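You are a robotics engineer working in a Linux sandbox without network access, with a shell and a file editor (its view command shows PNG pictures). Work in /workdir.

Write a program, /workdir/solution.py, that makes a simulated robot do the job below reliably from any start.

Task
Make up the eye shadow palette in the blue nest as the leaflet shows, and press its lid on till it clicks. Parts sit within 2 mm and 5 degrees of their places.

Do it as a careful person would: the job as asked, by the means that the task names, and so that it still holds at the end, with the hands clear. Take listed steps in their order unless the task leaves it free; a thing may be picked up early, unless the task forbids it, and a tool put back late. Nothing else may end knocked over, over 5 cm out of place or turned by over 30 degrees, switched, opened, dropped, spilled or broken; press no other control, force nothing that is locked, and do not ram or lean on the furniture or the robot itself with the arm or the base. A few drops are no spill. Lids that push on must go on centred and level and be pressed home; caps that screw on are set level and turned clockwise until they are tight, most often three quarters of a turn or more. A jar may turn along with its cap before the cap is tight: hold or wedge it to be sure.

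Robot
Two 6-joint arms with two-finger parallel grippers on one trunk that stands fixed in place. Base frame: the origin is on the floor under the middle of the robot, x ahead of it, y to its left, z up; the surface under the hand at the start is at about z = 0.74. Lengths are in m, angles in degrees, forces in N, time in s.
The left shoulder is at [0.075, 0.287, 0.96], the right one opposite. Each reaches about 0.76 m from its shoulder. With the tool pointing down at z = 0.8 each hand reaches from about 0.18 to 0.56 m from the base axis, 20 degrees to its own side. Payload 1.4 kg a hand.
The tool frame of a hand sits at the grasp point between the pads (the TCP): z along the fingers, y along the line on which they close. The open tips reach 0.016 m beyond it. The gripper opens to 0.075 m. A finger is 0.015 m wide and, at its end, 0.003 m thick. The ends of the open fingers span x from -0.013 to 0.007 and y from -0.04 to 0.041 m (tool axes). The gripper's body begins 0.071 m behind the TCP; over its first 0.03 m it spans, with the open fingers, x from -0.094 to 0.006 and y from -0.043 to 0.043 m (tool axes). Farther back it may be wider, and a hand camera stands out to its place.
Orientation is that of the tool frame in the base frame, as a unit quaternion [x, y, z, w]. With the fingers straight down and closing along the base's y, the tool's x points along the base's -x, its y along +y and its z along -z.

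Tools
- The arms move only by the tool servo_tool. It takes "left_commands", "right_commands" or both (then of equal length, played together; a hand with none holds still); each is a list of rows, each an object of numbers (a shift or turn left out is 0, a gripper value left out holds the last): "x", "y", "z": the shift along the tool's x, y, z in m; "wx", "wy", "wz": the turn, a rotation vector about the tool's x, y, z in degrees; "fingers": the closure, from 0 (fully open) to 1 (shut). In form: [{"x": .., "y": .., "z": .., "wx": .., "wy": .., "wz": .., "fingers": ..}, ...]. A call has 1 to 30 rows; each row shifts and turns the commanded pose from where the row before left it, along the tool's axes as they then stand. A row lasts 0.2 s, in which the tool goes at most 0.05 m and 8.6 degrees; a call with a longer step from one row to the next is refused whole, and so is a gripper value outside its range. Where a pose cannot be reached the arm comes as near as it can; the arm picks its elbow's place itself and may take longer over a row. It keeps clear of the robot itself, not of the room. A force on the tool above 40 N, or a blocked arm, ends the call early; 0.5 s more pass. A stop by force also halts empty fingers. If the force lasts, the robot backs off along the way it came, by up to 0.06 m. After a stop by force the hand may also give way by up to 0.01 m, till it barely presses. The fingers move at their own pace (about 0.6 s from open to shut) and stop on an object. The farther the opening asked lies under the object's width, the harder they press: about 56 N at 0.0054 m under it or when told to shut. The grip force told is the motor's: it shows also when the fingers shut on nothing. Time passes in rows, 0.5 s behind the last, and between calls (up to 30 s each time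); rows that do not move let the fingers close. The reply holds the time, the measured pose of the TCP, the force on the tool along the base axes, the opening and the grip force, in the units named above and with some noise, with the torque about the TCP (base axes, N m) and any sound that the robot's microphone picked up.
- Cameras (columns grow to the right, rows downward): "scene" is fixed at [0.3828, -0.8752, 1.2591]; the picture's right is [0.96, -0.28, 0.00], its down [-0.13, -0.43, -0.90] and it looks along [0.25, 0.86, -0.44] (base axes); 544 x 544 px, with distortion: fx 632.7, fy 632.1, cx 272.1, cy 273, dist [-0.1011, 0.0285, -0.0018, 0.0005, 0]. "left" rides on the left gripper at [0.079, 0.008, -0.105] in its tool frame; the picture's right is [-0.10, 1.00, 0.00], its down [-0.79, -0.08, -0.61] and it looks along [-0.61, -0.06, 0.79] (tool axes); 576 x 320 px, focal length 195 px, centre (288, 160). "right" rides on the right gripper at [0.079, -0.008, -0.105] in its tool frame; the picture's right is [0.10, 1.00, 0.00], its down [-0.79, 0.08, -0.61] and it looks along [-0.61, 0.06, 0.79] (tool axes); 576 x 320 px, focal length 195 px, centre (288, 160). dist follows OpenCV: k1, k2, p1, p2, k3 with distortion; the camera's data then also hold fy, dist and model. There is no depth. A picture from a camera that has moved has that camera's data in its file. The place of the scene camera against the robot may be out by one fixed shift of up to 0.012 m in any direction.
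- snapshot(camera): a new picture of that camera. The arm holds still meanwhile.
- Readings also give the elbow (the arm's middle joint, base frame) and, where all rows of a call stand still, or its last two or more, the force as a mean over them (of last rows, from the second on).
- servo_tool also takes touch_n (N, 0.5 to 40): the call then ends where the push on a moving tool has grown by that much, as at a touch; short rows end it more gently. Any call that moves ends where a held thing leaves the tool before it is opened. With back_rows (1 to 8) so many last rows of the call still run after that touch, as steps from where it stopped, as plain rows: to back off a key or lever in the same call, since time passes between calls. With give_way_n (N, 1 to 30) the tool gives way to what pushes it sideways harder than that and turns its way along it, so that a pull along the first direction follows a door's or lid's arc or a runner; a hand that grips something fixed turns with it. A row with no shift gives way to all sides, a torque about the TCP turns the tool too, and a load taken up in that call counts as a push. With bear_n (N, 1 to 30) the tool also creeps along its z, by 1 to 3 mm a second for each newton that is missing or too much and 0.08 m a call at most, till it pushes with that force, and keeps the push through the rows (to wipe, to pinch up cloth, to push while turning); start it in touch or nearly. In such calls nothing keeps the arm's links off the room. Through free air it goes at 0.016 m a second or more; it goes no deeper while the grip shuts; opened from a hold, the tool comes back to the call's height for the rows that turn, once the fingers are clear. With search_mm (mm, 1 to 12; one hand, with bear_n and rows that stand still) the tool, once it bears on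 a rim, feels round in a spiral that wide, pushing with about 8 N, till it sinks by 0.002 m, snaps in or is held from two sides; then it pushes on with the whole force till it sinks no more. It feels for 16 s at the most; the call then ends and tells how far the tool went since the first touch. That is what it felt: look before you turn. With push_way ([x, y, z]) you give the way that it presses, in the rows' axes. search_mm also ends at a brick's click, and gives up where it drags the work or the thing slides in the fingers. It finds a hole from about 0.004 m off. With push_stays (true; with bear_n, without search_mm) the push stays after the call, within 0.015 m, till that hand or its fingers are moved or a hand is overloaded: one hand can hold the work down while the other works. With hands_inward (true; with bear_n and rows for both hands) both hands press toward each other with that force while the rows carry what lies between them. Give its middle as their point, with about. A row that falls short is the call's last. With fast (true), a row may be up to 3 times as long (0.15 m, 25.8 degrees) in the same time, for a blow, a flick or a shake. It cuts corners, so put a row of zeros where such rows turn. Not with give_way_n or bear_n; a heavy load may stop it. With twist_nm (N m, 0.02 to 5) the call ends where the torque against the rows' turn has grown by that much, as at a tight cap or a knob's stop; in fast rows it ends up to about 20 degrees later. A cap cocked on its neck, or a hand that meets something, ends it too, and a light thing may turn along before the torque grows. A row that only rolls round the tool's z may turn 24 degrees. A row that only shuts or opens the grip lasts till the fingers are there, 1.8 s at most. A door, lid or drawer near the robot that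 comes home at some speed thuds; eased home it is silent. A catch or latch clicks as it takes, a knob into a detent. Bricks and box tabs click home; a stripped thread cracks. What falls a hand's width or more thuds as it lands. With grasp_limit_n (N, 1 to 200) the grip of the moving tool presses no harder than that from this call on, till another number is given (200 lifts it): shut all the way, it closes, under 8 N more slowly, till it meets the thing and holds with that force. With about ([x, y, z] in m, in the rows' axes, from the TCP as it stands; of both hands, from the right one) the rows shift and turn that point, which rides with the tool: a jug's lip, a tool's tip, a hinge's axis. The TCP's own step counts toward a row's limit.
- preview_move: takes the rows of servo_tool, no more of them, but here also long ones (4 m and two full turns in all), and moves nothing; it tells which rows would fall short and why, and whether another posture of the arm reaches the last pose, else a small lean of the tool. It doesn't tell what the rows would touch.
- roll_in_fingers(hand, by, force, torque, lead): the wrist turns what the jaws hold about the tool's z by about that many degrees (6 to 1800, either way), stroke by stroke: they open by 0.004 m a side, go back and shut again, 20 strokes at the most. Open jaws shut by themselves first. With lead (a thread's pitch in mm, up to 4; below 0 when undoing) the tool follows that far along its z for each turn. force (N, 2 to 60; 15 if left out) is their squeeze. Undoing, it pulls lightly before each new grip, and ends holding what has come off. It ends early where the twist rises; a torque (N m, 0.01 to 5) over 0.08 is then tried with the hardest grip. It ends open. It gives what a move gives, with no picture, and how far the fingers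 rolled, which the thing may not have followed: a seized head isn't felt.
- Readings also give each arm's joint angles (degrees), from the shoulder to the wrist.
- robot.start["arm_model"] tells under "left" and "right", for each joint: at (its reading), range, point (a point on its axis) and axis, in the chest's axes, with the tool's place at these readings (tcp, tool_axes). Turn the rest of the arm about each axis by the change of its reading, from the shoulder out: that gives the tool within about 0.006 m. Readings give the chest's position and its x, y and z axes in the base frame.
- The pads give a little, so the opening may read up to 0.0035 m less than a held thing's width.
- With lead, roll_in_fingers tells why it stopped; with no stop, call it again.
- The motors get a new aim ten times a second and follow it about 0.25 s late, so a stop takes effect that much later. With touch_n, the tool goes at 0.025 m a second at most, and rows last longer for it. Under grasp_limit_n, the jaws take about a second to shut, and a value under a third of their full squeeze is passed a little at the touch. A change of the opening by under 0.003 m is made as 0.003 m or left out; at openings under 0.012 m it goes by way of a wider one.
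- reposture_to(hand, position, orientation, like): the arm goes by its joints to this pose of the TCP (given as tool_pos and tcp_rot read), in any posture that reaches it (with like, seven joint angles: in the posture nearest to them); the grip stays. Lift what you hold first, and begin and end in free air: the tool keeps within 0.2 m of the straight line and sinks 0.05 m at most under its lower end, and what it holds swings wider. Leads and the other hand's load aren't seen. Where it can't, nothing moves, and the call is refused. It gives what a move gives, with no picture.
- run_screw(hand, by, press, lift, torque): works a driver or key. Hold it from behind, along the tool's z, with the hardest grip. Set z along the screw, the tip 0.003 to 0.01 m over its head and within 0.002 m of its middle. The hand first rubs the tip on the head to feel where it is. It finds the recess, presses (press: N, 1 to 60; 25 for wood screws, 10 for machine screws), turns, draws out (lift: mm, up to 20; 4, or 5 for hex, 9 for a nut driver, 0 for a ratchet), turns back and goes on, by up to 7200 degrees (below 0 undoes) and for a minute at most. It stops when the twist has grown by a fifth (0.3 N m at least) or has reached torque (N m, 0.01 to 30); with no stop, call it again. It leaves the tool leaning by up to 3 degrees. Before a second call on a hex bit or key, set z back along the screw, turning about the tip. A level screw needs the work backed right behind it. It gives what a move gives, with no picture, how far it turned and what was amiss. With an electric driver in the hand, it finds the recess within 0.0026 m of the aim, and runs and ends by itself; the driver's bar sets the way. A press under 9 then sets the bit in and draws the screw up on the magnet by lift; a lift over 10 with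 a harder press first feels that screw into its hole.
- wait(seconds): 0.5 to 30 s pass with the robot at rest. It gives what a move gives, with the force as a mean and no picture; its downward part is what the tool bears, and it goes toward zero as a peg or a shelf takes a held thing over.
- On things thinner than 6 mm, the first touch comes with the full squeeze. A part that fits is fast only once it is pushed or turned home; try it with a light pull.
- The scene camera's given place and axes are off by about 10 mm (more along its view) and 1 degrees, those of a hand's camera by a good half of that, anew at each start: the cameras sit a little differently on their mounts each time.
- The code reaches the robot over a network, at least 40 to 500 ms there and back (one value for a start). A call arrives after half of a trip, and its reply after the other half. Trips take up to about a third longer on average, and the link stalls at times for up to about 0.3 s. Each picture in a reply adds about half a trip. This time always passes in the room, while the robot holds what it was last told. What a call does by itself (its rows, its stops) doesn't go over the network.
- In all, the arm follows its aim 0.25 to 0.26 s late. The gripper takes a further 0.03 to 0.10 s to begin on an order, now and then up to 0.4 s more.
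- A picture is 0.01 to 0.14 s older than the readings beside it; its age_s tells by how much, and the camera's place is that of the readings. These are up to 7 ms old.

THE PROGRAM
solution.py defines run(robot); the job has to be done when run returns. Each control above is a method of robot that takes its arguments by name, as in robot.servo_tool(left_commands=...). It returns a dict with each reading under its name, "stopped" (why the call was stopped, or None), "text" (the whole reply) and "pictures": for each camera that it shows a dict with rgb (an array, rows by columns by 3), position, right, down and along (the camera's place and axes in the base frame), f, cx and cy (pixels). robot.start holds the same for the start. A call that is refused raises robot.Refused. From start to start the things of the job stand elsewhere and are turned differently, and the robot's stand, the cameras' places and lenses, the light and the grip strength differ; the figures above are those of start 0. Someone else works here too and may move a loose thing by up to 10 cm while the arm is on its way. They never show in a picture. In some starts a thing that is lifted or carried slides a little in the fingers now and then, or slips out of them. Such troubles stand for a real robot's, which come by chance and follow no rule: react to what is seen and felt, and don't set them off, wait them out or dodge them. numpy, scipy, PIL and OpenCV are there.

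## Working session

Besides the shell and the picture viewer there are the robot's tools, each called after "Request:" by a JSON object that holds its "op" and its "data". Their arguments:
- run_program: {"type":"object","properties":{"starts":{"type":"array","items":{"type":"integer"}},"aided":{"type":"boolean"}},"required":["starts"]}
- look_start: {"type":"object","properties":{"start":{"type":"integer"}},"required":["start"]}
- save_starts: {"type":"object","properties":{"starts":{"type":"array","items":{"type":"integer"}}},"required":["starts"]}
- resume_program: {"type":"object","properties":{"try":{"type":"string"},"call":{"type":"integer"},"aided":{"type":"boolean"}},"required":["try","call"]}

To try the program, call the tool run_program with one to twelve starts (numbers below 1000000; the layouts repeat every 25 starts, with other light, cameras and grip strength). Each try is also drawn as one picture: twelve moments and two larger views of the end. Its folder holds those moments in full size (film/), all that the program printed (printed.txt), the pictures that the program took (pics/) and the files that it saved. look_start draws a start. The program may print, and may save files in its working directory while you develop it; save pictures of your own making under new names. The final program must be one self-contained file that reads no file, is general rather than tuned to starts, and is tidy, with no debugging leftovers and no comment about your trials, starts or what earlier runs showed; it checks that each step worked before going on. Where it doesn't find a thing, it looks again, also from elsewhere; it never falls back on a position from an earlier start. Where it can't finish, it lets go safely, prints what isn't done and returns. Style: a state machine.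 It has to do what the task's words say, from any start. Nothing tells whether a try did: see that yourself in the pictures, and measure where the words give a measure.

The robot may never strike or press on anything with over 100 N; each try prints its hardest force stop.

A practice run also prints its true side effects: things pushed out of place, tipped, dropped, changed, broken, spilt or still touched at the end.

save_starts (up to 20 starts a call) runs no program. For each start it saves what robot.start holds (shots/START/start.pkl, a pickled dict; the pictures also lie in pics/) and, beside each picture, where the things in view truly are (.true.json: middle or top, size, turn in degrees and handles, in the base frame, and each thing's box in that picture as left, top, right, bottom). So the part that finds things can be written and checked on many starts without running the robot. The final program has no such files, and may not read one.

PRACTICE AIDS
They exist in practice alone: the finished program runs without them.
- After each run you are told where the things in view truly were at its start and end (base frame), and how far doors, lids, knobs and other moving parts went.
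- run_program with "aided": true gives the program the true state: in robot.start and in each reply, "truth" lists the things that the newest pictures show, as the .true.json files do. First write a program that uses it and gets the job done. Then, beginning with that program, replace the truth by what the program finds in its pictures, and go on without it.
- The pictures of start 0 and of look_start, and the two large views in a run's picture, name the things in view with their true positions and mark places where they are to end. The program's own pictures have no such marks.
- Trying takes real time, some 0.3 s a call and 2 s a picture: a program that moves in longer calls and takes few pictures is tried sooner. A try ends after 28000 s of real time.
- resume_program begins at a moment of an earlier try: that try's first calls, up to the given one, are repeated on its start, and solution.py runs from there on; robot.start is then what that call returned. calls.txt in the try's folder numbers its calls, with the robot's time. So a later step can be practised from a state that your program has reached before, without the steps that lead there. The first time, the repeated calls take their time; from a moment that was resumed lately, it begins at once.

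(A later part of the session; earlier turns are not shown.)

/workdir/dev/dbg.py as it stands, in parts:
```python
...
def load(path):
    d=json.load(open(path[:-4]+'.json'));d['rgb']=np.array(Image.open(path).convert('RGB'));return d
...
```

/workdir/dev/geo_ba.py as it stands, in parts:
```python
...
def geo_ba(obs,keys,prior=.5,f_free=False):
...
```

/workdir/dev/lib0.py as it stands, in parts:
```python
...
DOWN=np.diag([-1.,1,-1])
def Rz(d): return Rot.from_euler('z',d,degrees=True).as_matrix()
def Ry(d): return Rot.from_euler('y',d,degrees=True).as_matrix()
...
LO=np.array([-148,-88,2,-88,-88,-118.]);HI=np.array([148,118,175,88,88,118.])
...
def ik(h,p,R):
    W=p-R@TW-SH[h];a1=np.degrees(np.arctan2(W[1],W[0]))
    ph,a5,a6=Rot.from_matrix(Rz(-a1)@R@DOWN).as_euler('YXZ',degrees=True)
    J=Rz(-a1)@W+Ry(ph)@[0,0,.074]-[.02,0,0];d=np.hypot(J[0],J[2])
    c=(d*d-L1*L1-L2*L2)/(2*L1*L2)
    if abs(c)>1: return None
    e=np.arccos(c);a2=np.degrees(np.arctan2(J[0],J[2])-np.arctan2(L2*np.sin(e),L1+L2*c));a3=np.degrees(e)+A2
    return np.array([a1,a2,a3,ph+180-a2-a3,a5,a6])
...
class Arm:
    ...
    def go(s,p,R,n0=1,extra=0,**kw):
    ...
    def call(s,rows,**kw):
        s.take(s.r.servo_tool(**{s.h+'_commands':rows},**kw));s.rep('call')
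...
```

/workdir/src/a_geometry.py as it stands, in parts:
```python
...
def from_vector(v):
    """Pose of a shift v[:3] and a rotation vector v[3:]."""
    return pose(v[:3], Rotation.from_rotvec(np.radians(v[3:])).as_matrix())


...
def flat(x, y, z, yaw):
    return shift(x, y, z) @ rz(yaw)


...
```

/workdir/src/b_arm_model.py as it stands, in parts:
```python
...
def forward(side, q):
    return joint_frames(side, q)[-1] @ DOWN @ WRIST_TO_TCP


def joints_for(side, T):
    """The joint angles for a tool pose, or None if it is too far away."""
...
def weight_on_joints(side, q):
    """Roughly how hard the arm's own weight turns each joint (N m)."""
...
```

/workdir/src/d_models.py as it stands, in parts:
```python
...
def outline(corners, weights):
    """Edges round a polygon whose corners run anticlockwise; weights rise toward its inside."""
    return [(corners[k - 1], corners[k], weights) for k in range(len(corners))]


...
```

```bash
cd /workdir; cat > dev/err2.py <<'E'
from dbg import *
from scipy.optimize import least_squares
D=pickle.load(open('/tmp/nestfits.pkl','rb'))
for s in(2,4):
  for h in('left','right'):
    S=[d for d in D if d[0]==s and d[1]==h and d[2]=='nest'];Q=np.array([joints_for(h,d[3]) for d in S]);dr=np.sign(np.diff(Q,axis=0,prepend=Q[:1]));tau=np.array([weight_on_joints(h,q) for q in Q]);tau-=tau.mean(0)
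    for name,use in(('off',[1,0,0,0]),('off+mount',[1,0,0,1]),('off+sag+mount',[1,1,0,1]),('all',[1,1,1,1])):
        def res(x,pri=True):
            r=[]
            for d,q,a,t in zip(S,Q,dr,tau):
                tool=forward(h,q+x[:6]+use[1]*x[6:12]*t+use[2]*x[12:18]*a)
                e=gap(tool,d[4]@flat(*x[24:26],0,x[26])@inv(d[7])@inv(d[5]@from_vector(use[3]*x[18:24])));r.append(e/[.2,.2,.2,.1,.1,.1])
            if not pri: return np.array(r)*[.2,.2,.2,.1,.1,.1]
            return np.r_[np.ravel(r),x/np.r_[[5]*6,[1,.3,.3,2,2,2],[.5]*6,[3]*3,[.5]*3,.3,.3,.3]]
        x=least_squares(res,np.zeros(27)).x
        print(s,h[0],name,'rms',res(x,False).std(0),'off',x[:6],*(['sag',x[7:11]] if use[1] else []),*(['play',x[12:18]] if use[2] else []),*(['mnt',x[18:24]] if use[3] else []))
E
cd dev; python3 err2.py | tr -s ' '
```

```text
2 l off rms [0.87 1.69 0.93 0.16 0.29 0.18] off [ 1.06 0.39 0.3 1.92 0.27 -2.25]
2 l off+mount rms [0.74 0.84 0.89 0.11 0.26 0.2 ] off [ 1.1 1.22 -0.89 2.04 0.36 -2.6 ] mnt [-1. -1.18 -3.33 0.11 -0.11 -0.03]
2 l off+sag+mount rms [0.68 0.82 0.9 0.12 0.29 0.2 ] off [ 1.09 1.32 -1.04 2.08 0.4 -2.54] sag [ 0. -0.08 0.22 -1.25] mnt [-0.93 -1.1 -3.58 0.13 -0.15 -0.04]
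2 l all rms [0.42 0.48 0.79 0.08 0.26 0.17] off [ 0.98 1.59 -1.15 1.97 0.44 -2.02] sag [ 0.01 0.34 0.08 -2.82] play [-0.17 -0.05 0.06 0.02 -0.14 -0.04] mnt [-0.15 0.36 -4. 0.14 -0.13 -0.03]
2 r off rms [0.73 1.37 0.96 0.26 0.12 0.24] off [ 0.33 -1.57 3.15 -3.08 0.86 2.71]
2 r off+mount rms [0.78 0.75 0.89 0.14 0.1 0.25] off [ 0.32 -0.85 1.87 -2.67 0.88 2.58] mnt [ 0.35 -1.53 -2.32 0.1 -0.21 -0.01]
2 r off+sag+mount rms [0.75 0.71 0.86 0.12 0.12 0.23] off [ 0.32 -1.44 2.07 -2.25 0.9 2.6 ] sag [ 0.14 -0. 0.47 2.7 ] mnt [ 0.44 -4.34 0.73 -0.1 -0.18 -0.06]
2 r all rms [0.35 0.39 0.84 0.16 0.11 0.16] off [ 0.34 -1.38 2.33 -2.56 0.93 2.55] sag [0.1 0.07 0.65 2.11] play [-0.12 0.02 0.01 0.08 -0.08 -0.05] mnt [ 0.1 -2.78 0.1 -0.12 -0.23 -0.1 ]
4 l off rms [1.11 1.32 0.62 0.17 0.19 0.1 ] off [ 0.07 0.34 0.39 0.66 2.23 -0.91]
4 l off+mount rms [0.46 0.7 0.68 0.13 0.19 0.12] off [ 0.11 0.78 -0.75 1.1 2.33 -0.55] mnt [-0.18 -2.84 -1.77 0.18 -0.08 0.03]
4 l off+sag+mount rms [0.45 0.72 0.59 0.14 0.17 0.11] off [ 0.1 0.91 -1.13 1.38 2.32 -0.51] sag [-0.13 0.04 0.11 0.96] mnt [-0.2 -3.24 -1.36 0.13 -0.04 0.03]
4 l all rms [0.25 0.32 0.46 0.13 0.11 0.07] off [ 0.05 1.39 -1.81 1.64 2.36 -0.1 ] sag [-0.06 0.08 0.16 -0.91] play [-0.12 -0.04 0.01 -0.1 -0.15 0.04] mnt [ 0.13 -2.09 -1.45 0.15 0.07 0.03]
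4 r off rms [1.48 1.6 0.88 0.17 0.26 0.19] off [ 0.36 0.44 -0.34 2.2 -2.34 5. ]
4 r off+mount rms [0.89 1.05 0.88 0.15 0.18 0.21] off [ 0.32 1.68 -0.89 1.27 -2.51 4.67] mnt [-0.72 3.17 -7.18 0.36 0.19 0.08]
4 r off+sag+mount rms [0.81 0.8 0.8 0.22 0.24 0.18] off [ 0.34 2.27 -2.05 1.75 -2.56 4.93] sag [-0.05 -0.66 1.56 -2.55] mnt [-0.54 2.67 -7.53 0.55 0.2 0.16]
4 r all rms [0.71 0.62 0.67 0.19 0.23 0.12] off [ 0.43 1.97 -2.08 2.05 -2.56 4.99] sag [-0.01 -0.65 1.75 -2.02] play [-0.22 0.03 0.17 0.17 0.08 0.03] mnt [-0.32 2.01 -4.85 0.58 0.2 0.11]
```

```bash
cd /workdir
cat > solution.py <<'E'
import sys; sys.path.insert(0,'/workdir/dev')
from lib0 import *
def run(robot):
    A={h:Arm(robot,h) for h in('left','right')}
    log=[];rng=np.random.default_rng(int(robot.start['left_tool_pos'][0]*1e4));known={}
    def note(o):
        for t in o.get('truth',[]):
            if 'pan' not in t['name']: known[t['name']]=t
    def snap(a,tag):
        o=robot.snapshot(camera=a.h);note(o);log.append((tag,a.h,a.o,o));return o
    def face(y,lean=0): return Rz(y)@DOWN@Ry(-lean)
    note(robot.start)
    for h,s in(('left',1),('right',-1)):
        a=A[h];a.quiet=True
        a.go([.3,s*.3,.86],face(-s*70,-15),extra=1)
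        for f in (0,.25,.5,.72,.9):
            a.call([{'fingers':f},{},{}]);snap(a,'finger')
        a.call([{'fingers':0}])
        a.go([.42,s*.3,.92],face(0));snap(a,'survey')
    for h,names in(('left',['palette case','palette insert','palette lid']),('right',['shadow applicator','second palette tray','second palette tray'])):
        a=A[h]
        for name in names:
            n=0
            for k in range(3000):
                c=np.array(known[name]['centre'])
                yaw=rng.uniform(-115,115);lean=[0,10,25,40][n];R=face(yaw,lean+rng.uniform(-3,3))
                p=c+Rz(yaw)@[rng.uniform(.0,.03)+lean*.0005,rng.uniform(-.03,.03),0];p[2]=.802
                q=ik(h,p,R)
                if q is None or (q<LO+3).any() or (q>HI-3).any() or q[2]<25 or p[0]>.62: continue
                a.go(a.cp+[0,0,.02],a.cR);a.go(p+[0,0,.015],R);a.go(p,R,extra=1);snap(a,name);n+=1
                if n==4: break
    pickle.dump(log,open('log.pkl','wb'))
E
```

```text
(no output)
```

Request:
{"op": "run_program", "data": {"starts": [3,9,17], "aided": true}}

```text
start 3: the program ran to its end; ended at 151 s after 124 calls; force stops 0; side effects: none; picture: runs/008_start3/film.png
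truly, at the start (base frame, m): palette nest middle [0.439, -0.026, 0.748], turned 49.0 degrees; palette case middle [0.413, 0.27, 0.757], turned -70.0 degrees; palette insert middle [0.496, 0.3, 0.757], turned -70.0 degrees; eye shadow pan middle [0.619, -0.268, 0.756], turned -93.0 degrees; eye shadow pan middle [0.616, -0.336, 0.756], turned -93.0 degrees; eye shadow pan middle [0.613, -0.403, 0.756], turned -93.0 degrees; eye shadow pan middle [0.54, -0.264, 0.756], turned -93.0 degrees; eye shadow pan middle [0.536, -0.332, 0.756], turned -93.0 degrees; eye shadow pan middle [0.533, -0.4, 0.756], turned -93.0 degrees; shadow applicator middle [0.451, -0.328, 0.756], turned -93.0 degrees; palette lid middle [0.579, 0.331, 0.757], turned -70.0 degrees; yellow t-shirt middle [0.31, -0.686, 0.775], its own corners (two of the hem, then the upper outer ends) [[0.305, -0.767, 0.742], [0.287, -0.691, 0.741], [0.408, -0.67, 0.741], [0.237, -0.747, 0.743]], the middle of its top edge [0.362, -0.594, 0.742], 17% lying open; first palette tray middle [0.496, 0.3, 0.75], turned -70.0 degrees; second palette tray middle [0.531, -0.332, 0.746], turned -93.0 degrees
truly, at the end (base frame, m): palette nest middle [0.439, -0.026, 0.748], turned 49.0 degrees; palette case middle [0.413, 0.27, 0.757], turned -70.0 degrees; palette insert middle [0.496, 0.3, 0.757], turned -70.0 degrees; eye shadow pan middle [0.619, -0.268, 0.756], turned -93.0 degrees; eye shadow pan middle [0.616, -0.336, 0.756], turned -93.0 degrees; eye shadow pan middle [0.613, -0.403, 0.756], turned -93.0 degrees; eye shadow pan middle [0.54, -0.264, 0.756], turned -93.0 degrees; eye shadow pan middle [0.536, -0.332, 0.756], turned -93.0 degrees; eye shadow pan middle [0.533, -0.4, 0.756], turned -93.0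 degrees; shadow applicator middle [0.451, -0.328, 0.756], turned -93.0 degrees; palette lid middle [0.579, 0.331, 0.757], turned -70.0 degrees; second palette tray middle [0.531, -0.332, 0.746], turned -93.0 degrees; first palette tray middle [0.496, 0.3, 0.75], turned -70.0 degrees; palette leaflet middle [0.808, -0.404, 0.873], turned -90.0 degrees; first tester stand tray middle [0.46, -0.626, 0.551], turned -90.0 degrees; lipstick tester middle [0.56, -0.7, 0.588], turned -90.0 degrees

start 9: the program ran to its end; ended at 133 s after 124 calls; force stops 0; side effects: none; picture: runs/008_start9/film.png
truly, at the start (base frame, m): palette nest middle [0.472, -0.095, 0.748], turned 131.0 degrees; palette case middle [0.407, 0.196, 0.757], turned -74.0 degrees; palette insert middle [0.492, 0.22, 0.757], turned -74.0 degrees; eye shadow pan middle [0.632, -0.296, 0.756], turned -93.0 degrees; eye shadow pan middle [0.628, -0.364, 0.756], turned -93.0 degrees; eye shadow pan middle [0.624, -0.432, 0.756], turned -93.0 degrees; eye shadow pan middle [0.552, -0.292, 0.756], turned -93.0 degrees; eye shadow pan middle [0.548, -0.36, 0.756], turned -93.0 degrees; eye shadow pan middle [0.544, -0.427, 0.756], turned -93.0 degrees; shadow applicator middle [0.463, -0.354, 0.756], turned -93.0 degrees; palette lid middle [0.577, 0.244, 0.757], turned -74.0 degrees; yellow t-shirt middle [0.31, -0.736, 0.775], its own corners (two of the hem, then the upper outer ends) [[0.305, -0.817, 0.742], [0.287, -0.741, 0.741], [0.408, -0.72, 0.741], [0.237, -0.797, 0.743]], the middle of its top edge [0.362, -0.644, 0.742], 17% lying open; gift box middle [0.19, 0.69, 0.885], turned 0.0 degrees; small parcel middle [0.4, 0.75, 0.9], turned 0.0 degrees; first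 palette tray middle [0.492, 0.22, 0.75], turned -74.0 degrees; second palette tray middle [0.543, -0.359, 0.746], turned -93.0 degrees
truly, at the end (base frame, m): palette nest middle [0.472, -0.095, 0.748], turned 131.0 degrees; palette case middle [0.407, 0.196, 0.757], turned -74.0 degrees; palette insert middle [0.492, 0.22, 0.757], turned -74.0 degrees; eye shadow pan middle [0.632, -0.296, 0.756], turned -93.0 degrees; eye shadow pan middle [0.628, -0.364, 0.756], turned -93.0 degrees; eye shadow pan middle [0.624, -0.432, 0.756], turned -93.0 degrees; eye shadow pan middle [0.552, -0.292, 0.756], turned -93.0 degrees; eye shadow pan middle [0.548, -0.36, 0.756], turned -93.0 degrees; eye shadow pan middle [0.544, -0.427, 0.756], turned -93.0 degrees; shadow applicator middle [0.463, -0.354, 0.756], turned -93.0 degrees; palette lid middle [0.577, 0.244, 0.757], turned -74.0 degrees; second palette tray middle [0.543, -0.359, 0.746], turned -93.0 degrees; first palette tray middle [0.492, 0.22, 0.75], turned -74.0 degrees; palette leaflet middle [0.81, -0.459, 0.873], turned -92.0 degrees

start 17: the program ran to its end; ended at 160 s after 124 calls; force stops 0; side effects: none; picture: runs/008_start17/film.png
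truly, at the start (base frame, m): palette nest middle [0.444, 0.046, 0.748], turned -25.0 degrees; palette case middle [0.413, 0.355, 0.757], turned -74.0 degrees; palette insert middle [0.497, 0.38, 0.757], turned -74.0 degrees; eye shadow pan middle [0.622, -0.211, 0.756], turned -88.0 degrees; eye shadow pan middle [0.624, -0.279, 0.756], turned -88.0 degrees; eye shadow pan middle [0.626, -0.347, 0.756], turned -88.0 degrees; eye shadow pan middle [0.542, -0.214, 0.756], turned -88.0 degrees; eye shadow pan middle [0.544, -0.282, 0.756], turned -88.0 degrees; eye shadow pan middle [0.546, -0.35, 0.756], turned -88.0 degrees; shadow applicator middle [0.459, -0.284, 0.756], turned -88.0 degrees; palette lid middle [0.582, 0.405, 0.757], turned -74.0 degrees; yellow t-shirt middle [0.31, -0.586, 0.775], its own corners (two of the hem, then the upper outer ends) [[0.305, -0.667, 0.742], [0.287, -0.591, 0.741], [0.408, -0.57, 0.741], [0.237, -0.647, 0.743]], the middle of its top edge [0.362, -0.494, 0.742], 17% lying open; first palette tray middle [0.497, 0.38, 0.75], turned -74.0 degrees; second palette tray middle [0.539, -0.282, 0.746], turned -88.0 degrees
truly, at the end (base frame, m): palette nest middle [0.444, 0.046, 0.748], turned -25.0 degrees; palette case middle [0.413, 0.355, 0.757], turned -74.0 degrees; palette insert middle [0.497, 0.38, 0.757], turned -74.0 degrees; eye shadow pan middle [0.622, -0.211, 0.756], turned -88.0 degrees; eye shadow pan middle [0.624, -0.279, 0.756], turned -88.0 degrees; eye shadow pan middle [0.626, -0.347, 0.756], turned -88.0 degrees; eye shadow pan middle [0.542, -0.214, 0.756], turned -88.0 degrees; eye shadow pan middle [0.544, -0.282, 0.756], turned -88.0 degrees; eye shadow pan middle [0.546, -0.35, 0.756],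 turned -88.0 degrees; shadow applicator middle [0.459, -0.284, 0.756], turned -88.0 degrees; palette lid middle [0.582, 0.405, 0.757], turned -74.0 degrees; second palette tray middle [0.539, -0.282, 0.746], turned -88.0 degrees; first palette tray middle [0.497, 0.38, 0.75], turned -74.0 degrees; palette leaflet middle [0.807, -0.27, 0.873], turned -91.0 degrees; yellow t-shirt middle [0.31, -0.586, 0.775], its own corners (two of the hem, then the upper outer ends) [[0.305, -0.667, 0.742], [0.287, -0.591, 0.741], [0.408, -0.57, 0.741], [0.237, -0.647, 0.743]], the middle of its top edge [0.362, -0.494, 0.742], 17% lying open; second soap mould tray middle [0.765, -0.526, 0.554], turned -90.0 degrees
```

```bash
cd /workdir && ls -la . src dev runs && wc -l src/* dev/*.py
```

```text
.:
total 40
drwxr-xr-x  8 agent agent 4096 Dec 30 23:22 .
drwxr-xr-x 22 root  root  4096 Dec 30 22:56 ..
drwxr-xr-x  3 agent agent 4096 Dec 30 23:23 dev
drwxr-xr-x  2 agent agent 4096 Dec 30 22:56 pics
drwxr-xr-x 12 agent agent 4096 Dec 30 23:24 runs
drwxr-xr-x 32 agent agent 4096 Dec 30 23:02 shots
-rw-r--r--  1 agent agent 1594 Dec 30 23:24 solution.py
drwxr-xr-x  2 agent agent 4096 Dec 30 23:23 src
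drwxr-xr-x  3 agent agent 4096 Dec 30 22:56 start0

dev:
total 56
drwxr-xr-x 3 agent agent 4096 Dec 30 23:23 .
drwxr-xr-x 8 agent agent 4096 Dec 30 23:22 ..
drwxr-xr-x 2 agent agent 4096 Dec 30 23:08 __pycache__
-rw-r--r-- 1 agent agent  980 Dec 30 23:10 crop.py
-rw-r--r-- 1 agent agent 1400 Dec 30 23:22 dbg.py
-rw-r--r-- 1 agent agent  632 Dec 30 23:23 err1.py
-rw-r--r-- 1 agent agent 1160 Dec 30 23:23 err2.py
-rw-r--r-- 1 agent agent 3539 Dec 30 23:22 finger_ba.py
-rw-r--r-- 1 agent agent 1800 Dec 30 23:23 geo_ba.py
-rw-r--r-- 1 agent agent 1933 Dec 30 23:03 kin0.py
-rw-r--r-- 1 agent agent 2871 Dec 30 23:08 lib0.py
-rw-r--r-- 1 agent agent  628 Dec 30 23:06 mont.py
-rw-r--r-- 1 agent agent 1401 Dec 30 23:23 nest1.py
-rw-r--r-- 1 agent agent 2343 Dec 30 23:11 vis0.py

runs:
total 48
drwxr-xr-x 12 agent agent 4096 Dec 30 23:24 .
drwxr-xr-x  8 agent agent 4096 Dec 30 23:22 ..
drwxr-xr-x  3 agent agent 4096 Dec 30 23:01 002_start4
drwxr-xr-x  4 agent agent 4096 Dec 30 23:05 004_start0
drwxr-xr-x  4 agent agent 4096 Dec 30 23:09 005_start0
drwxr-xr-x  4 agent agent 4096 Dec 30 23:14 006_start0
drwxr-xr-x  4 agent agent 4096 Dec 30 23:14 006_start2
drwxr-xr-x  4 agent agent 4096 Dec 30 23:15 006_start4
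drwxr-xr-x  4 agent agent 4096 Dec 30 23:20 007_start4
drwxr-xr-x  4 agent agent 4096 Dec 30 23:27 008_start17
drwxr-xr-x  4 agent agent 4096 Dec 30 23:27 008_start3
drwxr-xr-x  4 agent agent 4096 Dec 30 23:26 008_start9

src:
total 28
drwxr-xr-x 2 agent agent 4096 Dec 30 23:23 .
drwxr-xr-x 8 agent agent 4096 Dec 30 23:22 ..
-rw-r--r-- 1 agent agent 2411 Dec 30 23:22 a_geometry.py
-rw-r--r-- 1 agent agent 2656 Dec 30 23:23 b_arm_model.py
-rw-r--r-- 1 agent agent 7976 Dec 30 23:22 c_fit.py
-rw-r--r-- 1 agent agent 3463 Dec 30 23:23 d_models.py
  112 src/a_geometry.py
   65 src/b_arm_model.py
  153 src/c_fit.py
   71 src/d_models.py
   16 dev/crop.py
   24 dev/dbg.py
   12 dev/err1.py
   16 dev/err2.py
   61 dev/finger_ba.py
   26 dev/geo_ba.py
   41 dev/kin0.py
   55 dev/lib0.py
   13 dev/mont.py
   22 dev/nest1.py
   38 dev/vis0.py
  725 total
```

```bash
cd /workdir && cat src/a_geometry.py src/b_arm_model.py src/c_fit.py
```

```text
import itertools

import cv2
import numpy as np
from scipy.spatial.transform import Rotation

# ---------------------------------------------------------------- poses (4 x 4; mm and degrees)


def pose(at=(0, 0, 0), turn=None):
    T = np.eye(4)
    T[:3, 3] = at
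    if turn is not None:
        T[:3, :3] = turn
    return T


def shift(x=0.0, y=0.0, z=0.0):
    return pose((x, y, z))


def _turn(i, j, degrees):
    c, s = np.cos(np.radians(degrees)), np.sin(np.radians(degrees))
    T = np.eye(4)
    T[i, i], T[i, j], T[j, i], T[j, j] = c, -s, s, c
    return T


def rx(degrees):
    return _turn(1, 2, degrees)


def ry(degrees):
    return _turn(2, 0, degrees)


def rz(degrees):
    return _turn(0, 1, degrees)


def inv(T):
    return pose(-T[:3, :3].T @ T[:3, 3], T[:3, :3].T)


def carry(T, points):
    return np.asarray(points, float) @ T[:3, :3].T + T[:3, 3]


def from_vector(v):
    """Pose of a shift v[:3] and a rotation vector v[3:]."""
    return pose(v[:3], Rotation.from_rotvec(np.radians(v[3:])).as_matrix())


def to_vector(T):
    return np.r_[T[:3, 3], np.degrees(Rotation.from_matrix(T[:3, :3]).as_rotvec())]


def gap(A, B):
    """Where B lies in A's frame, as a vector."""
    return to_vector(inv(A) @ B)


def yaw_of(T):
    return np.degrees(np.arctan2(T[1, 0], T[0, 0]))


def tilt_of(T):
    return np.degrees(np.arccos(np.clip(T[2, 2], -1, 1)))


def flat(x, y, z, yaw):
    return shift(x, y, z) @ rz(yaw)


def levelled(T):
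    return flat(*T[:3, 3], yaw_of(T))


def wrap(degrees, period=360.0):
    return (degrees + period / 2) % period - period / 2


def norm(v):
    return float(np.linalg.norm(v))


def spread(*sigmas):
    return np.diag(np.square(np.asarray(sigmas, float)))


def transfer(T):
    """Maps a small motion of a frame to that of the frame at T within it."""
    R, (x, y, z) = T[:3, :3], np.radians(T[:3, 3])
    A = np.zeros((6, 6))
    A[:3, :3] = A[3:, 3:] = R.T
    A[:3, 3:] = -R.T @ np.array([[0, -z, y], [z, 0, -x], [-y, x, 0]])
    return A


def moved_spread(cov, T):
    A = transfer(T)
    return A @ cov @ A.T


def rectangle(w, h, x=0.0, y=0.0, z=0.0):
    return np.array([[x - w / 2, y - h / 2, z], [x + w / 2, y - h / 2, z],
                     [x + w / 2, y + h / 2, z], [x - w / 2, y + h / 2, z]])


def block(w, h, depth, x=0.0, y=0.0, z=0.0):
    return np.vstack([rectangle(w, h, x, y, z), rectangle(w, h, x, y, z - depth)])

# ---------------------------------------------------------------- the arms' kinematics

SIDE = {"left": 1, "right": -1}
DOWN = pose(turn=np.diag([-1.0, 1.0, -1.0]))
WRIST_TO_TCP = shift(44.0, 0, 166.3)
UPPER_ARM, FOREARM = 264.0, norm((245.0, 60.0))
FOREARM_BEND = np.degrees(np.arctan2(60.0, 245.0))
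JOINT_LOW = np.array([-148.0, -88, 2, -88, -88, -118])
JOINT_HIGH = np.array([148.0, 118, 175, 88, 88, 118])


def shoulder(side):
    return np.array([60.0, 300.0 * SIDE[side], 960.0])


def joint_frames(side, q):
    base = pose(shoulder(side)) @ rz(q[0])
    upper = base @ shift(x=20) @ ry(q[1])
    fore = upper @ shift(z=UPPER_ARM) @ ry(q[2] - 90)
    pitch = fore @ shift(245, 0, 60) @ ry(q[3] - 90)
    sway = pitch @ shift(z=-74) @ rx(q[4])
    return base, upper, fore, pitch, sway, sway @ rz(q[5])


def forward(side, q):
    return joint_frames(side, q)[-1] @ DOWN @ WRIST_TO_TCP


def joints_for(side, T):
    """The joint angles for a tool pose, or None if it is too far away."""
    wrist = (T @ inv(WRIST_TO_TCP))[:3, 3] - shoulder(side)
    base = np.degrees(np.arctan2(wrist[1], wrist[0]))
    R = rz(-base) @ T @ DOWN
    pitch, sway, roll = np.degrees([np.arctan2(R[0, 2], R[2, 2]), np.arcsin(np.clip(-R[1, 2], -1, 1)),
                                    np.arctan2(R[1, 0], R[1, 1])])
    x = np.hypot(*wrist[:2]) - 20 + 74 * np.sin(np.radians(pitch))
    z = wrist[2] + 74 * np.cos(np.radians(pitch))
    cosine = (x * x + z * z - UPPER_ARM ** 2 - FOREARM ** 2) / (2 * UPPER_ARM * FOREARM)
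    if abs(cosine) > 1:
        return None
    bend = np.arccos(cosine)
    upper = np.degrees(np.arctan2(x, z) - np.arctan2(FOREARM * np.sin(bend), UPPER_ARM + FOREARM * cosine))
    elbow = np.degrees(bend) + FOREARM_BEND
    return np.array([base, upper, elbow, pitch + 180 - upper - elbow, sway, roll])


def jacobian(side, q):
    """The tool's motion in its own frame for one degree of each joint."""
    T = forward(side, q)
    return np.array([gap(T, forward(side, q + 0.01 * e)) * 100 for e in np.eye(6)]).T


def weight_on_joints(side, q):
    """Roughly how hard the arm's own weight turns each joint (N m)."""
    frames = joint_frames(side, q)
    masses = ((1, 1.2, (0, 0, 132)), (2, 0.9, (130, 0, 40)), (3, 0.45, (0, 0, -55)), (4, 0.35, (0, 0, -20)), (5, 0.6, (-5, 0, -85)))
    torque = np.zeros(6)
    for joint, axis in enumerate((2, 1, 1, 1, 0, 2)):
        F = frames[joint]
        for link, mass, at in masses:
            if link >= joint:
                lever = carry(frames[link], at) - F[:3, 3]
                torque[joint] += 9.81e-3 * mass * (lever[0] * F[1, axis] - lever[1] * F[0, axis])
    return torque

# ---------------------------------------------------------------- fitting edge models to pictures


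class View:
    """A picture with its lens, and a mask of what hides the things looked for."""

    def __init__(self, picture):
        self.rgb = np.asarray(picture["rgb"], np.float32)
        self.f = float(picture["f"])
        self.centre = np.array([picture["cx"], picture["cy"]], float) - 0.5
        self.hidden = np.zeros(self.rgb.shape[:2], np.uint8)

    def project(self, points):
        return points[..., :2] / np.maximum(points[..., 2:], 1.0) * self.f + self.centre

    def cover(self, shapes, margin=2, base=None):
        """The mask with convex shapes (corner points in the camera's frame) added."""
        mask = np.zeros_like(self.hidden)
        for points in shapes:
            hull = cv2.convexHull(np.round(self.project(points) * 8).astype(np.int32))
            cv2.fillConvexPoly(mask, hull, 1, shift=3)
        if margin:
            mask = cv2.dilate(mask, cv2.getStructuringElement(cv2.MORPH_ELLIPSE, (2 * margin + 1,) * 2))
        return mask | (self.hidden if base is None else base)

    def shows(self, uv, mask, border=3):
        h, w = mask.shape
        inside = (uv[..., 0] > border) & (uv[..., 0] < w - 1 - border) & (uv[..., 1] > border) & (uv[..., 1] < h - 1 - border)
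        u = np.clip(np.round(uv[..., 0]).astype(int), 0, w - 1)
        v = np.clip(np.round(uv[..., 1]).astype(int), 0, h - 1)
        return inside & (mask[v, u] == 0)

    def colours(self, uv, method=cv2.INTER_LINEAR):
        grid = uv.reshape(uv.shape[0], -1, 2).astype(np.float32)
        out = cv2.remap(self.rgb, grid[..., 0], grid[..., 1], method, borderMode=cv2.BORDER_REPLICATE)
        return out.reshape(uv.shape[:-1] + (3,))


class Trace:
    """Points along a model's edges at one pose, with the steps in colour found across them.

    An edge is (start, end, weights): weights . colour rises by about 1 or more from its right
    side to its left side, as seen from the camera.
    """

    STEP = 0.5

    def __init__(self, view, model, T, mask):
        edges = model(inv(T)[:3, 3])
        a, b, weights = (np.array([e[i] for e in edges], float) for i in range(3))
        length = np.linalg.norm(view.project(carry(T, b)) - view.project(carry(T, a)), axis=1)
        length = np.clip(length, 1.0, 600.0)
        count = np.clip((length - 3) / 2.5, length > 3.5, 60).astype(int)
        edge = np.repeat(np.arange(len(edges)), count)
        rank = np.arange(len(edge)) - np.repeat(np.cumsum(count) - count, count)
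        trim = np.minimum(1.5 / length[edge], 0.5)
        share = trim + (1 - 2 * trim) * (rank + 0.5) / count[edge]
        X = a[edge] + share[:, None] * (b - a)[edge]
        P = carry(T, X)
        uv = view.project(P)
        along = view.project(carry(T, X + 1e-3 * (b - a)[edge])) - uv
        keep = view.shows(uv, mask) & (P[:, 2] > 20)
        self.view, self.mask = view, mask
        self.edge, self.weights, X, P, self.uv, along = (v[keep] for v in (edge, weights[edge], X, P, uv, along))
        self.along = along / np.linalg.norm(along, axis=1, keepdims=True)
        self.normal = np.c_[self.along[:, 1], -self.along[:, 0]]
        slope = np.c_[self.normal, -(self.normal * P[:, :2]).sum(1) / P[:, 2]] * (view.f / P[:, 2:])
        slope = slope @ T[:3, :3]
        self.jacobian = np.c_[slope, np.radians(np.cross(X, slope))]

    def steps(self, reach):
        """Offsets across the edges, and the height of the step that peaks at each (else 0)."""
        s = np.arange(-reach - 1.25, reach + 1.3, self.STEP)
        line = self.uv[:, None] + s[None, :, None] * self.normal[:, None]
        band = line[:, :, None] + np.array([-1.0, 0.0, 1.0])[:, None] * self.along[:, None, None]
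        level = np.einsum("nstc,nc->ns", self.view.colours(band, cv2.INTER_CUBIC), self.weights) / 3
        rise = level[:, 3:] - level[:, :-3]
        before, here, after = rise[:, :-2], rise[:, 1:-1], rise[:, 2:]
        offset = (s[3:] + s[:-3])[1:-1] / 2
        peak = (here >= before) & (here > after) & (here > 0.35)
        peak &= self.view.shows(self.uv[:, None] + offset[None, :, None] * self.normal[:, None], self.mask, 1)
        fine = 0.5 * (before - after) / np.minimum(before - 2 * here + after, -1e-6)
        return offset + self.STEP * np.clip(fine, -1, 1), np.where(peak, here, 0.0)

    def nearest(self, reach):
        offset, height = self.steps(reach)
        best = (np.sqrt(height) * np.exp(-0.5 * (offset / reach) ** 2)).argmax(1)
        rows = np.arange(len(best))
        return offset[rows, best], np.minimum(height[rows, best], 1.0)

    def likeliest(self, cov, rng):
        """The change of pose, within the spread cov, that brings most points onto steps."""
        sigma = np.sqrt(np.einsum("ni,ij,nj->n", self.jacobian, cov, self.jacobian))
        reach = float(np.ceil(np.clip(3 * np.percentile(sigma, 85), 3, 36)))
        rows = np.arange(len(sigma))[::max(1, len(sigma) // 220)]
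        height = np.minimum(self.steps(reach)[1][rows], 1.0).astype(np.float32)
        J, information = self.jacobian[rows], np.linalg.inv(cov)
        root = np.linalg.cholesky(cov)
        pool = np.zeros((1, 6))
        scatter, blur = root * 1.2, max(1.0, reach / 7)
        for _ in range(6):
            near = height.copy()
            for k in range(1, int(2.5 * blur / self.STEP) + 1):
                fade = np.exp(-0.5 * (k * self.STEP / blur) ** 2)
                np.maximum(near[:, k:], fade * height[:, :-k], out=near[:, k:])
                np.maximum(near[:, :-k], fade * height[:, k:], out=near[:, :-k])
            near -= near.mean(1, keepdims=True)
            near[:, 0] = near[:, -1] = 0
            trials = np.vstack([pool, pool[rng.integers(len(pool), size=1500)] + rng.normal(size=(1500, 6)) @ scatter.T])
            cell = np.clip(np.round((trials @ J.T + reach) / self.STEP).astype(int), 0, near.shape[1] - 1)
            score = near[np.arange(len(rows)), cell].mean(1) - 0.006 * np.einsum("ni,ij,nj->n", trials, information, trials)
            pool = trials[np.argsort(-score)[:40]]
            blur = max(0.8, blur * 0.7)
            scatter = np.linalg.cholesky(np.linalg.inv(information / 0.5 + J.T @ J / len(J) / (0.5 * blur ** 2)))
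        return pool[0]


class Fit:
    """A fitted pose in the camera's frame: T, its spread, and the share of the edge points that agree."""

    def __init__(self, T, cov=None, share=0.0, count=0):
        self.T, self.cov, self.share, self.count = T, cov, share, count

    def good(self, share=0.6, count=20):
        return self.share >= share and self.count >= count


def fit(view, model, guess, cov, mask=None, search=True):
    """Refines the pose guess (camera frame; spread cov in the model's frame) against the picture."""
    mask = view.hidden if mask is None else mask
    information, T = np.linalg.inv(cov), guess
    rng = np.random.default_rng(0)
    for scale in (1.0, 0.1) if search else ():
        trace = Trace(view, model, T, mask)
        if len(trace.uv) < 6:
            return Fit(guess, cov)
        T = T @ from_vector(trace.likeliest(cov * scale, rng))
    for reach, softness in ((2.5, 1.0), (2.0, 0.6), (1.5, 0.45), (1.5, 0.4)):
        trace = Trace(view, model, T, mask)
        if len(trace.uv) < 6:
            return Fit(guess, cov)
        offset, height = trace.nearest(reach)
        J, change, drift = trace.jacobian, np.zeros(6), gap(guess, T)
        per_edge = np.bincount(trace.edge)[trace.edge]
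        trust = height / (0.3 ** 2 + per_edge * 0.12 ** 2)
        for _ in range(5):
            weight = trust / (1 + ((offset - J @ change) / softness) ** 2) ** 2
            H = information + (J.T * weight) @ J
            change = np.linalg.solve(H, J.T @ (weight * offset) - information @ drift)
        T = T @ from_vector(change)
    agree = (np.abs(offset - J @ change) < 0.8) & (height > 0.5)
    return Fit(T, np.linalg.inv(H), float(agree.mean()), int(agree.sum()))
```

```bash
cd /workdir && cat src/d_models.py dev/dbg.py dev/geo_ba.py
```

```text
# ---------------------------------------------------------------- what the things look like
# Every thing's frame sits in the middle of its top, with x along its length and z up.

BRIGHT = np.ones(3) / 3
BLUISH = np.array([-1.0, 0.0, 1.0])
SHADES = {"cream": (232, 212, 170), "pink": (222, 132, 150), "gold": (214, 156, 42),
          "brown": (116, 70, 50), "purple": (112, 62, 152), "green": (74, 152, 86)}
PITCH = 26.0
G = dict(pw=171.6, ph=57.6, py=8.0, lw=163.0, lh=22.0, ly=-39.0, sw=21.0, sh=16.0, nd=16.0, nw=220., nh=110., pd=4.)


def outline(corners, weights):
    """Edges round a polygon whose corners run anticlockwise; weights rise toward its inside."""
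    return [(corners[k - 1], corners[k], weights) for k in range(len(corners))]


def faces_eye(a, b, eye):
    return (b[1] - a[1]) * (eye[0] - a[0]) - (b[0] - a[0]) * (eye[1] - a[1]) > 0


def solid(top, foot, eye, far=None, near=None, base=None):
    """Edges of a block: top edges with no side below them in view, the others, and their feet."""
    edges = []
    for k in range(4):
        a, b = top[k - 1], top[k]
        if not faces_eye(a, b, eye):
            edges.append((a, b, far))
        else:
            edges += [(a, b, near), (foot[k - 1], foot[k], base)]
    return [e for e in edges if e[2] is not None]


def hollow(rim, eye, wall, brink=None):
    """Edges of a recess: where its wall is in view, and where it drops out of view."""
    edges = [(a, b, brink if faces_eye(a, b, eye) else wall) for a, b, _ in outline(rim, None)]
    return [e for e in edges if e[2] is not None]


def nest_model(eye, pocket=True):
    edges = solid(rectangle(G['nw'], G['nh']), rectangle(G['nw'], G['nh'], z=-G['nd']), eye, BLUISH / 30, BRIGHT / 14, BLUISH / 20)
    edges += outline(rectangle(G['lw'], G['lh'], y=G['ly']), np.array([0.6, 0.4, 0.0]) / 40)
    for k, shade in enumerate(SHADES.values()):
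        step = np.array(shade) - 235.0
        edges += outline(rectangle(G['sw'], G['sh'], (k - 2.5) * PITCH, G['ly']), 4 * step / (step @ step))
    if pocket:
        edges += hollow(rectangle(G['pw'], G['ph'], y=G['py']), eye, -BRIGHT / 14)
    return edges


FINGER_BACK = np.array([(4.9, 2.27, 15.3), (5.04, 4.07, 5.0), (4.84, 6.32, -7.08), (5.38, 7.22, -13.26), (5.26, 13.98, -29.0), (5.28, 21.54, -47.0)])
FINGER_FACE = np.array([(3.0, 0.0, 15.28), (-6.4, 0.0, 15.09), (-10.96, -0.05, 9.34), (-18.0, -0.1, 1.35), (-31.99, 0.84, -14.11), (-43.96, 1.62, -27.54)])
MOUNTS = {"left": shift(79.4, 7.9, -104.7) @ rz(95.61) @ rx(-37.74),
          "right": shift(79.4, -7.9, -104.7) @ rz(84.39) @ rx(-37.74)}


def fingers_model(opening):
    edges = []
    for side in (1, -1):
        back, face = (p * (1, side, 1) + (0, side * opening / 2, 0) for p in (FINGER_BACK, FINGER_FACE))
        edges += [(a, b, side * BRIGHT / 25) for a, b in zip(back, back[1:])]
        edges += [(a, b, -side * BRIGHT / 25) for a, b in zip(face, face[1:])]
    return lambda eye: edges


def gripper_shapes(opening):
    """Convex pieces of the fingers and the gripper's body, in the tool's frame."""
    tip = [(5, 0, 16), (5, 2.3, 16), (-6.5, 0, 16), (5, 7.2, -13), (5, 0, -13), (-31, 0, -13)]
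    root = [(5, 7.2, -13), (5, 0, -13), (-31, 0, -13), (5.5, 23, -49), (5.5, 27, -62), (5, 0, -62), (-70, 2, -58)]
    shapes = [np.array(piece) * (1, side, 1) + (0, side * opening / 2, 0) for side in (1, -1) for piece in (tip, root)]
    return shapes + [block(100, opening + 56, 40, x=-44, z=-54)]

import sys,os,pickle,json,glob,time
import numpy as np, cv2
from PIL import Image
np.set_printoptions(precision=2,suppress=True,linewidth=170)
for _f in sorted(glob.glob('/workdir/src/*.py')): exec(compile(open(_f).read(),_f,'exec'),globals())
def load(path):
    d=json.load(open(path[:-4]+'.json'));d['rgb']=np.array(Image.open(path).convert('RGB'));return d
def campose(d):
    R=np.array([d['right'],d['down'],d['along']]).T;u,_,v=np.linalg.svd(R);return pose(np.array(d['position'])*1e3,u@v)
def draw(view,items,sc=3,box=None,gamma=.7):
    "items: (model,T,mask)"
    im=cv2.resize((255*(view.rgb/255)**gamma).astype('u1'),None,fx=sc,fy=sc,interpolation=cv2.INTER_CUBIC)
    for model,T,mask in items:
        tr=Trace(view,model,T,view.hidden if mask is None else mask)
        if not len(tr.uv): continue
        o,h=tr.nearest(1.5)
        for p,a,b in zip(tr.uv,o,h):
            cv2.circle(im,tuple(int(round(v*16)) for v in (p+.5)*sc-.5),16,(0,255,0) if abs(a)<.8 and b>.5 else (255,0,0),-1,cv2.LINE_AA,4)
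    if box is not None: x,y,w,h=box;im=im[y*sc:(y+h)*sc,x*sc:(x+w)*sc]
    return im
def sheet(ims,cols,out='/tmp/a.png'):
    w=max(i.shape[1] for i in ims);h=max(i.shape[0] for i in ims);W=np.zeros((h*((len(ims)+cols-1)//cols),w*cols,3),'u1')
    for k,i in enumerate(ims): W[(k//cols)*h:(k//cols)*h+i.shape[0],(k%cols)*w:(k%cols)*w+i.shape[1]]=i
    Image.fromarray(W).save(out)
from dbg import *
def geo_ba(obs,keys,prior=.5,f_free=False):
    "obs: list of [view,model,T,mask]; refine G[keys] jointly with all poses"
    for it in range(3):
        n=len(keys)+f_free;H=np.eye(n)/prior**2*.01;b=np.zeros(n);allr=[]
        for ob in obs:
            v,model,T,mask=ob;ob[2]=T=fit(v,model,T,spread(9,9,9,4,4,4),mask,False).T
            tr=Trace(v,model,T,v.hidden if mask is None else mask);o,h=tr.nearest(1.5);p=tr.uv+o[:,None]*tr.normal;eye=inv(T)[:3,3]
            def res():
                E=model(eye);a=v.project(carry(T,[q[0] for q in E]))[tr.edge];c=v.project(carry(T,[q[1] for q in E]))[tr.edge]
                t=c-a;t/=np.linalg.norm(t,axis=1,keepdims=True);return ((p-a)*np.c_[t[:,1],-t[:,0]]).sum(1)
            r=res();Jg=[]
            for k in keys:
                G[k]+=1e-3;Jg.append((r-res())/1e-3 if len(model(eye))==len(model(eye)) else 0*r);G[k]-=1e-3
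            if f_free: v.f+=1e-3;Jg.append((r-res())/1e-3);v.f-=1e-3
            Jg=np.array(Jg).T;J=tr.jacobian;w=h/(1+(r/.5)**2)**2/(.3**2+np.bincount(tr.edge)[tr.edge]*.12**2)
            A=(J.T*w)@J+np.eye(6)*.01;B=(J.T*w)@Jg;H+=(Jg.T*w)@Jg-B.T@np.linalg.solve(A,B);b+=Jg.T@(w*r)-B.T@np.linalg.solve(A,J.T@(w*r));allr.append(r[h>.5])
        x=np.linalg.solve(H,b)
        for k,d in zip(keys,x): G[k]+=d
        if f_free:
            for ob in obs: ob[0].f+=x[-1]
    print({k:(round(float(G[k]),2),round(float(s),2)) for k,s in zip(keys,np.sqrt(np.diag(np.linalg.inv(H))))},'f',obs[0][0].f,'med',np.median(np.abs(np.concatenate(allr))))
def mount_of(pic,h,w=75.):
    f=fit(View(pic),fingers_model(w),inv(MOUNTS[h]),moved_spread(spread(4,4,7,.4,.4,.4),inv(MOUNTS[h])));return inv(f.T)
def masked(pic,M,w):
    v=View(pic);v.hidden=v.cover([carry(inv(M),s) for s in gripper_shapes(w)]);return v
```

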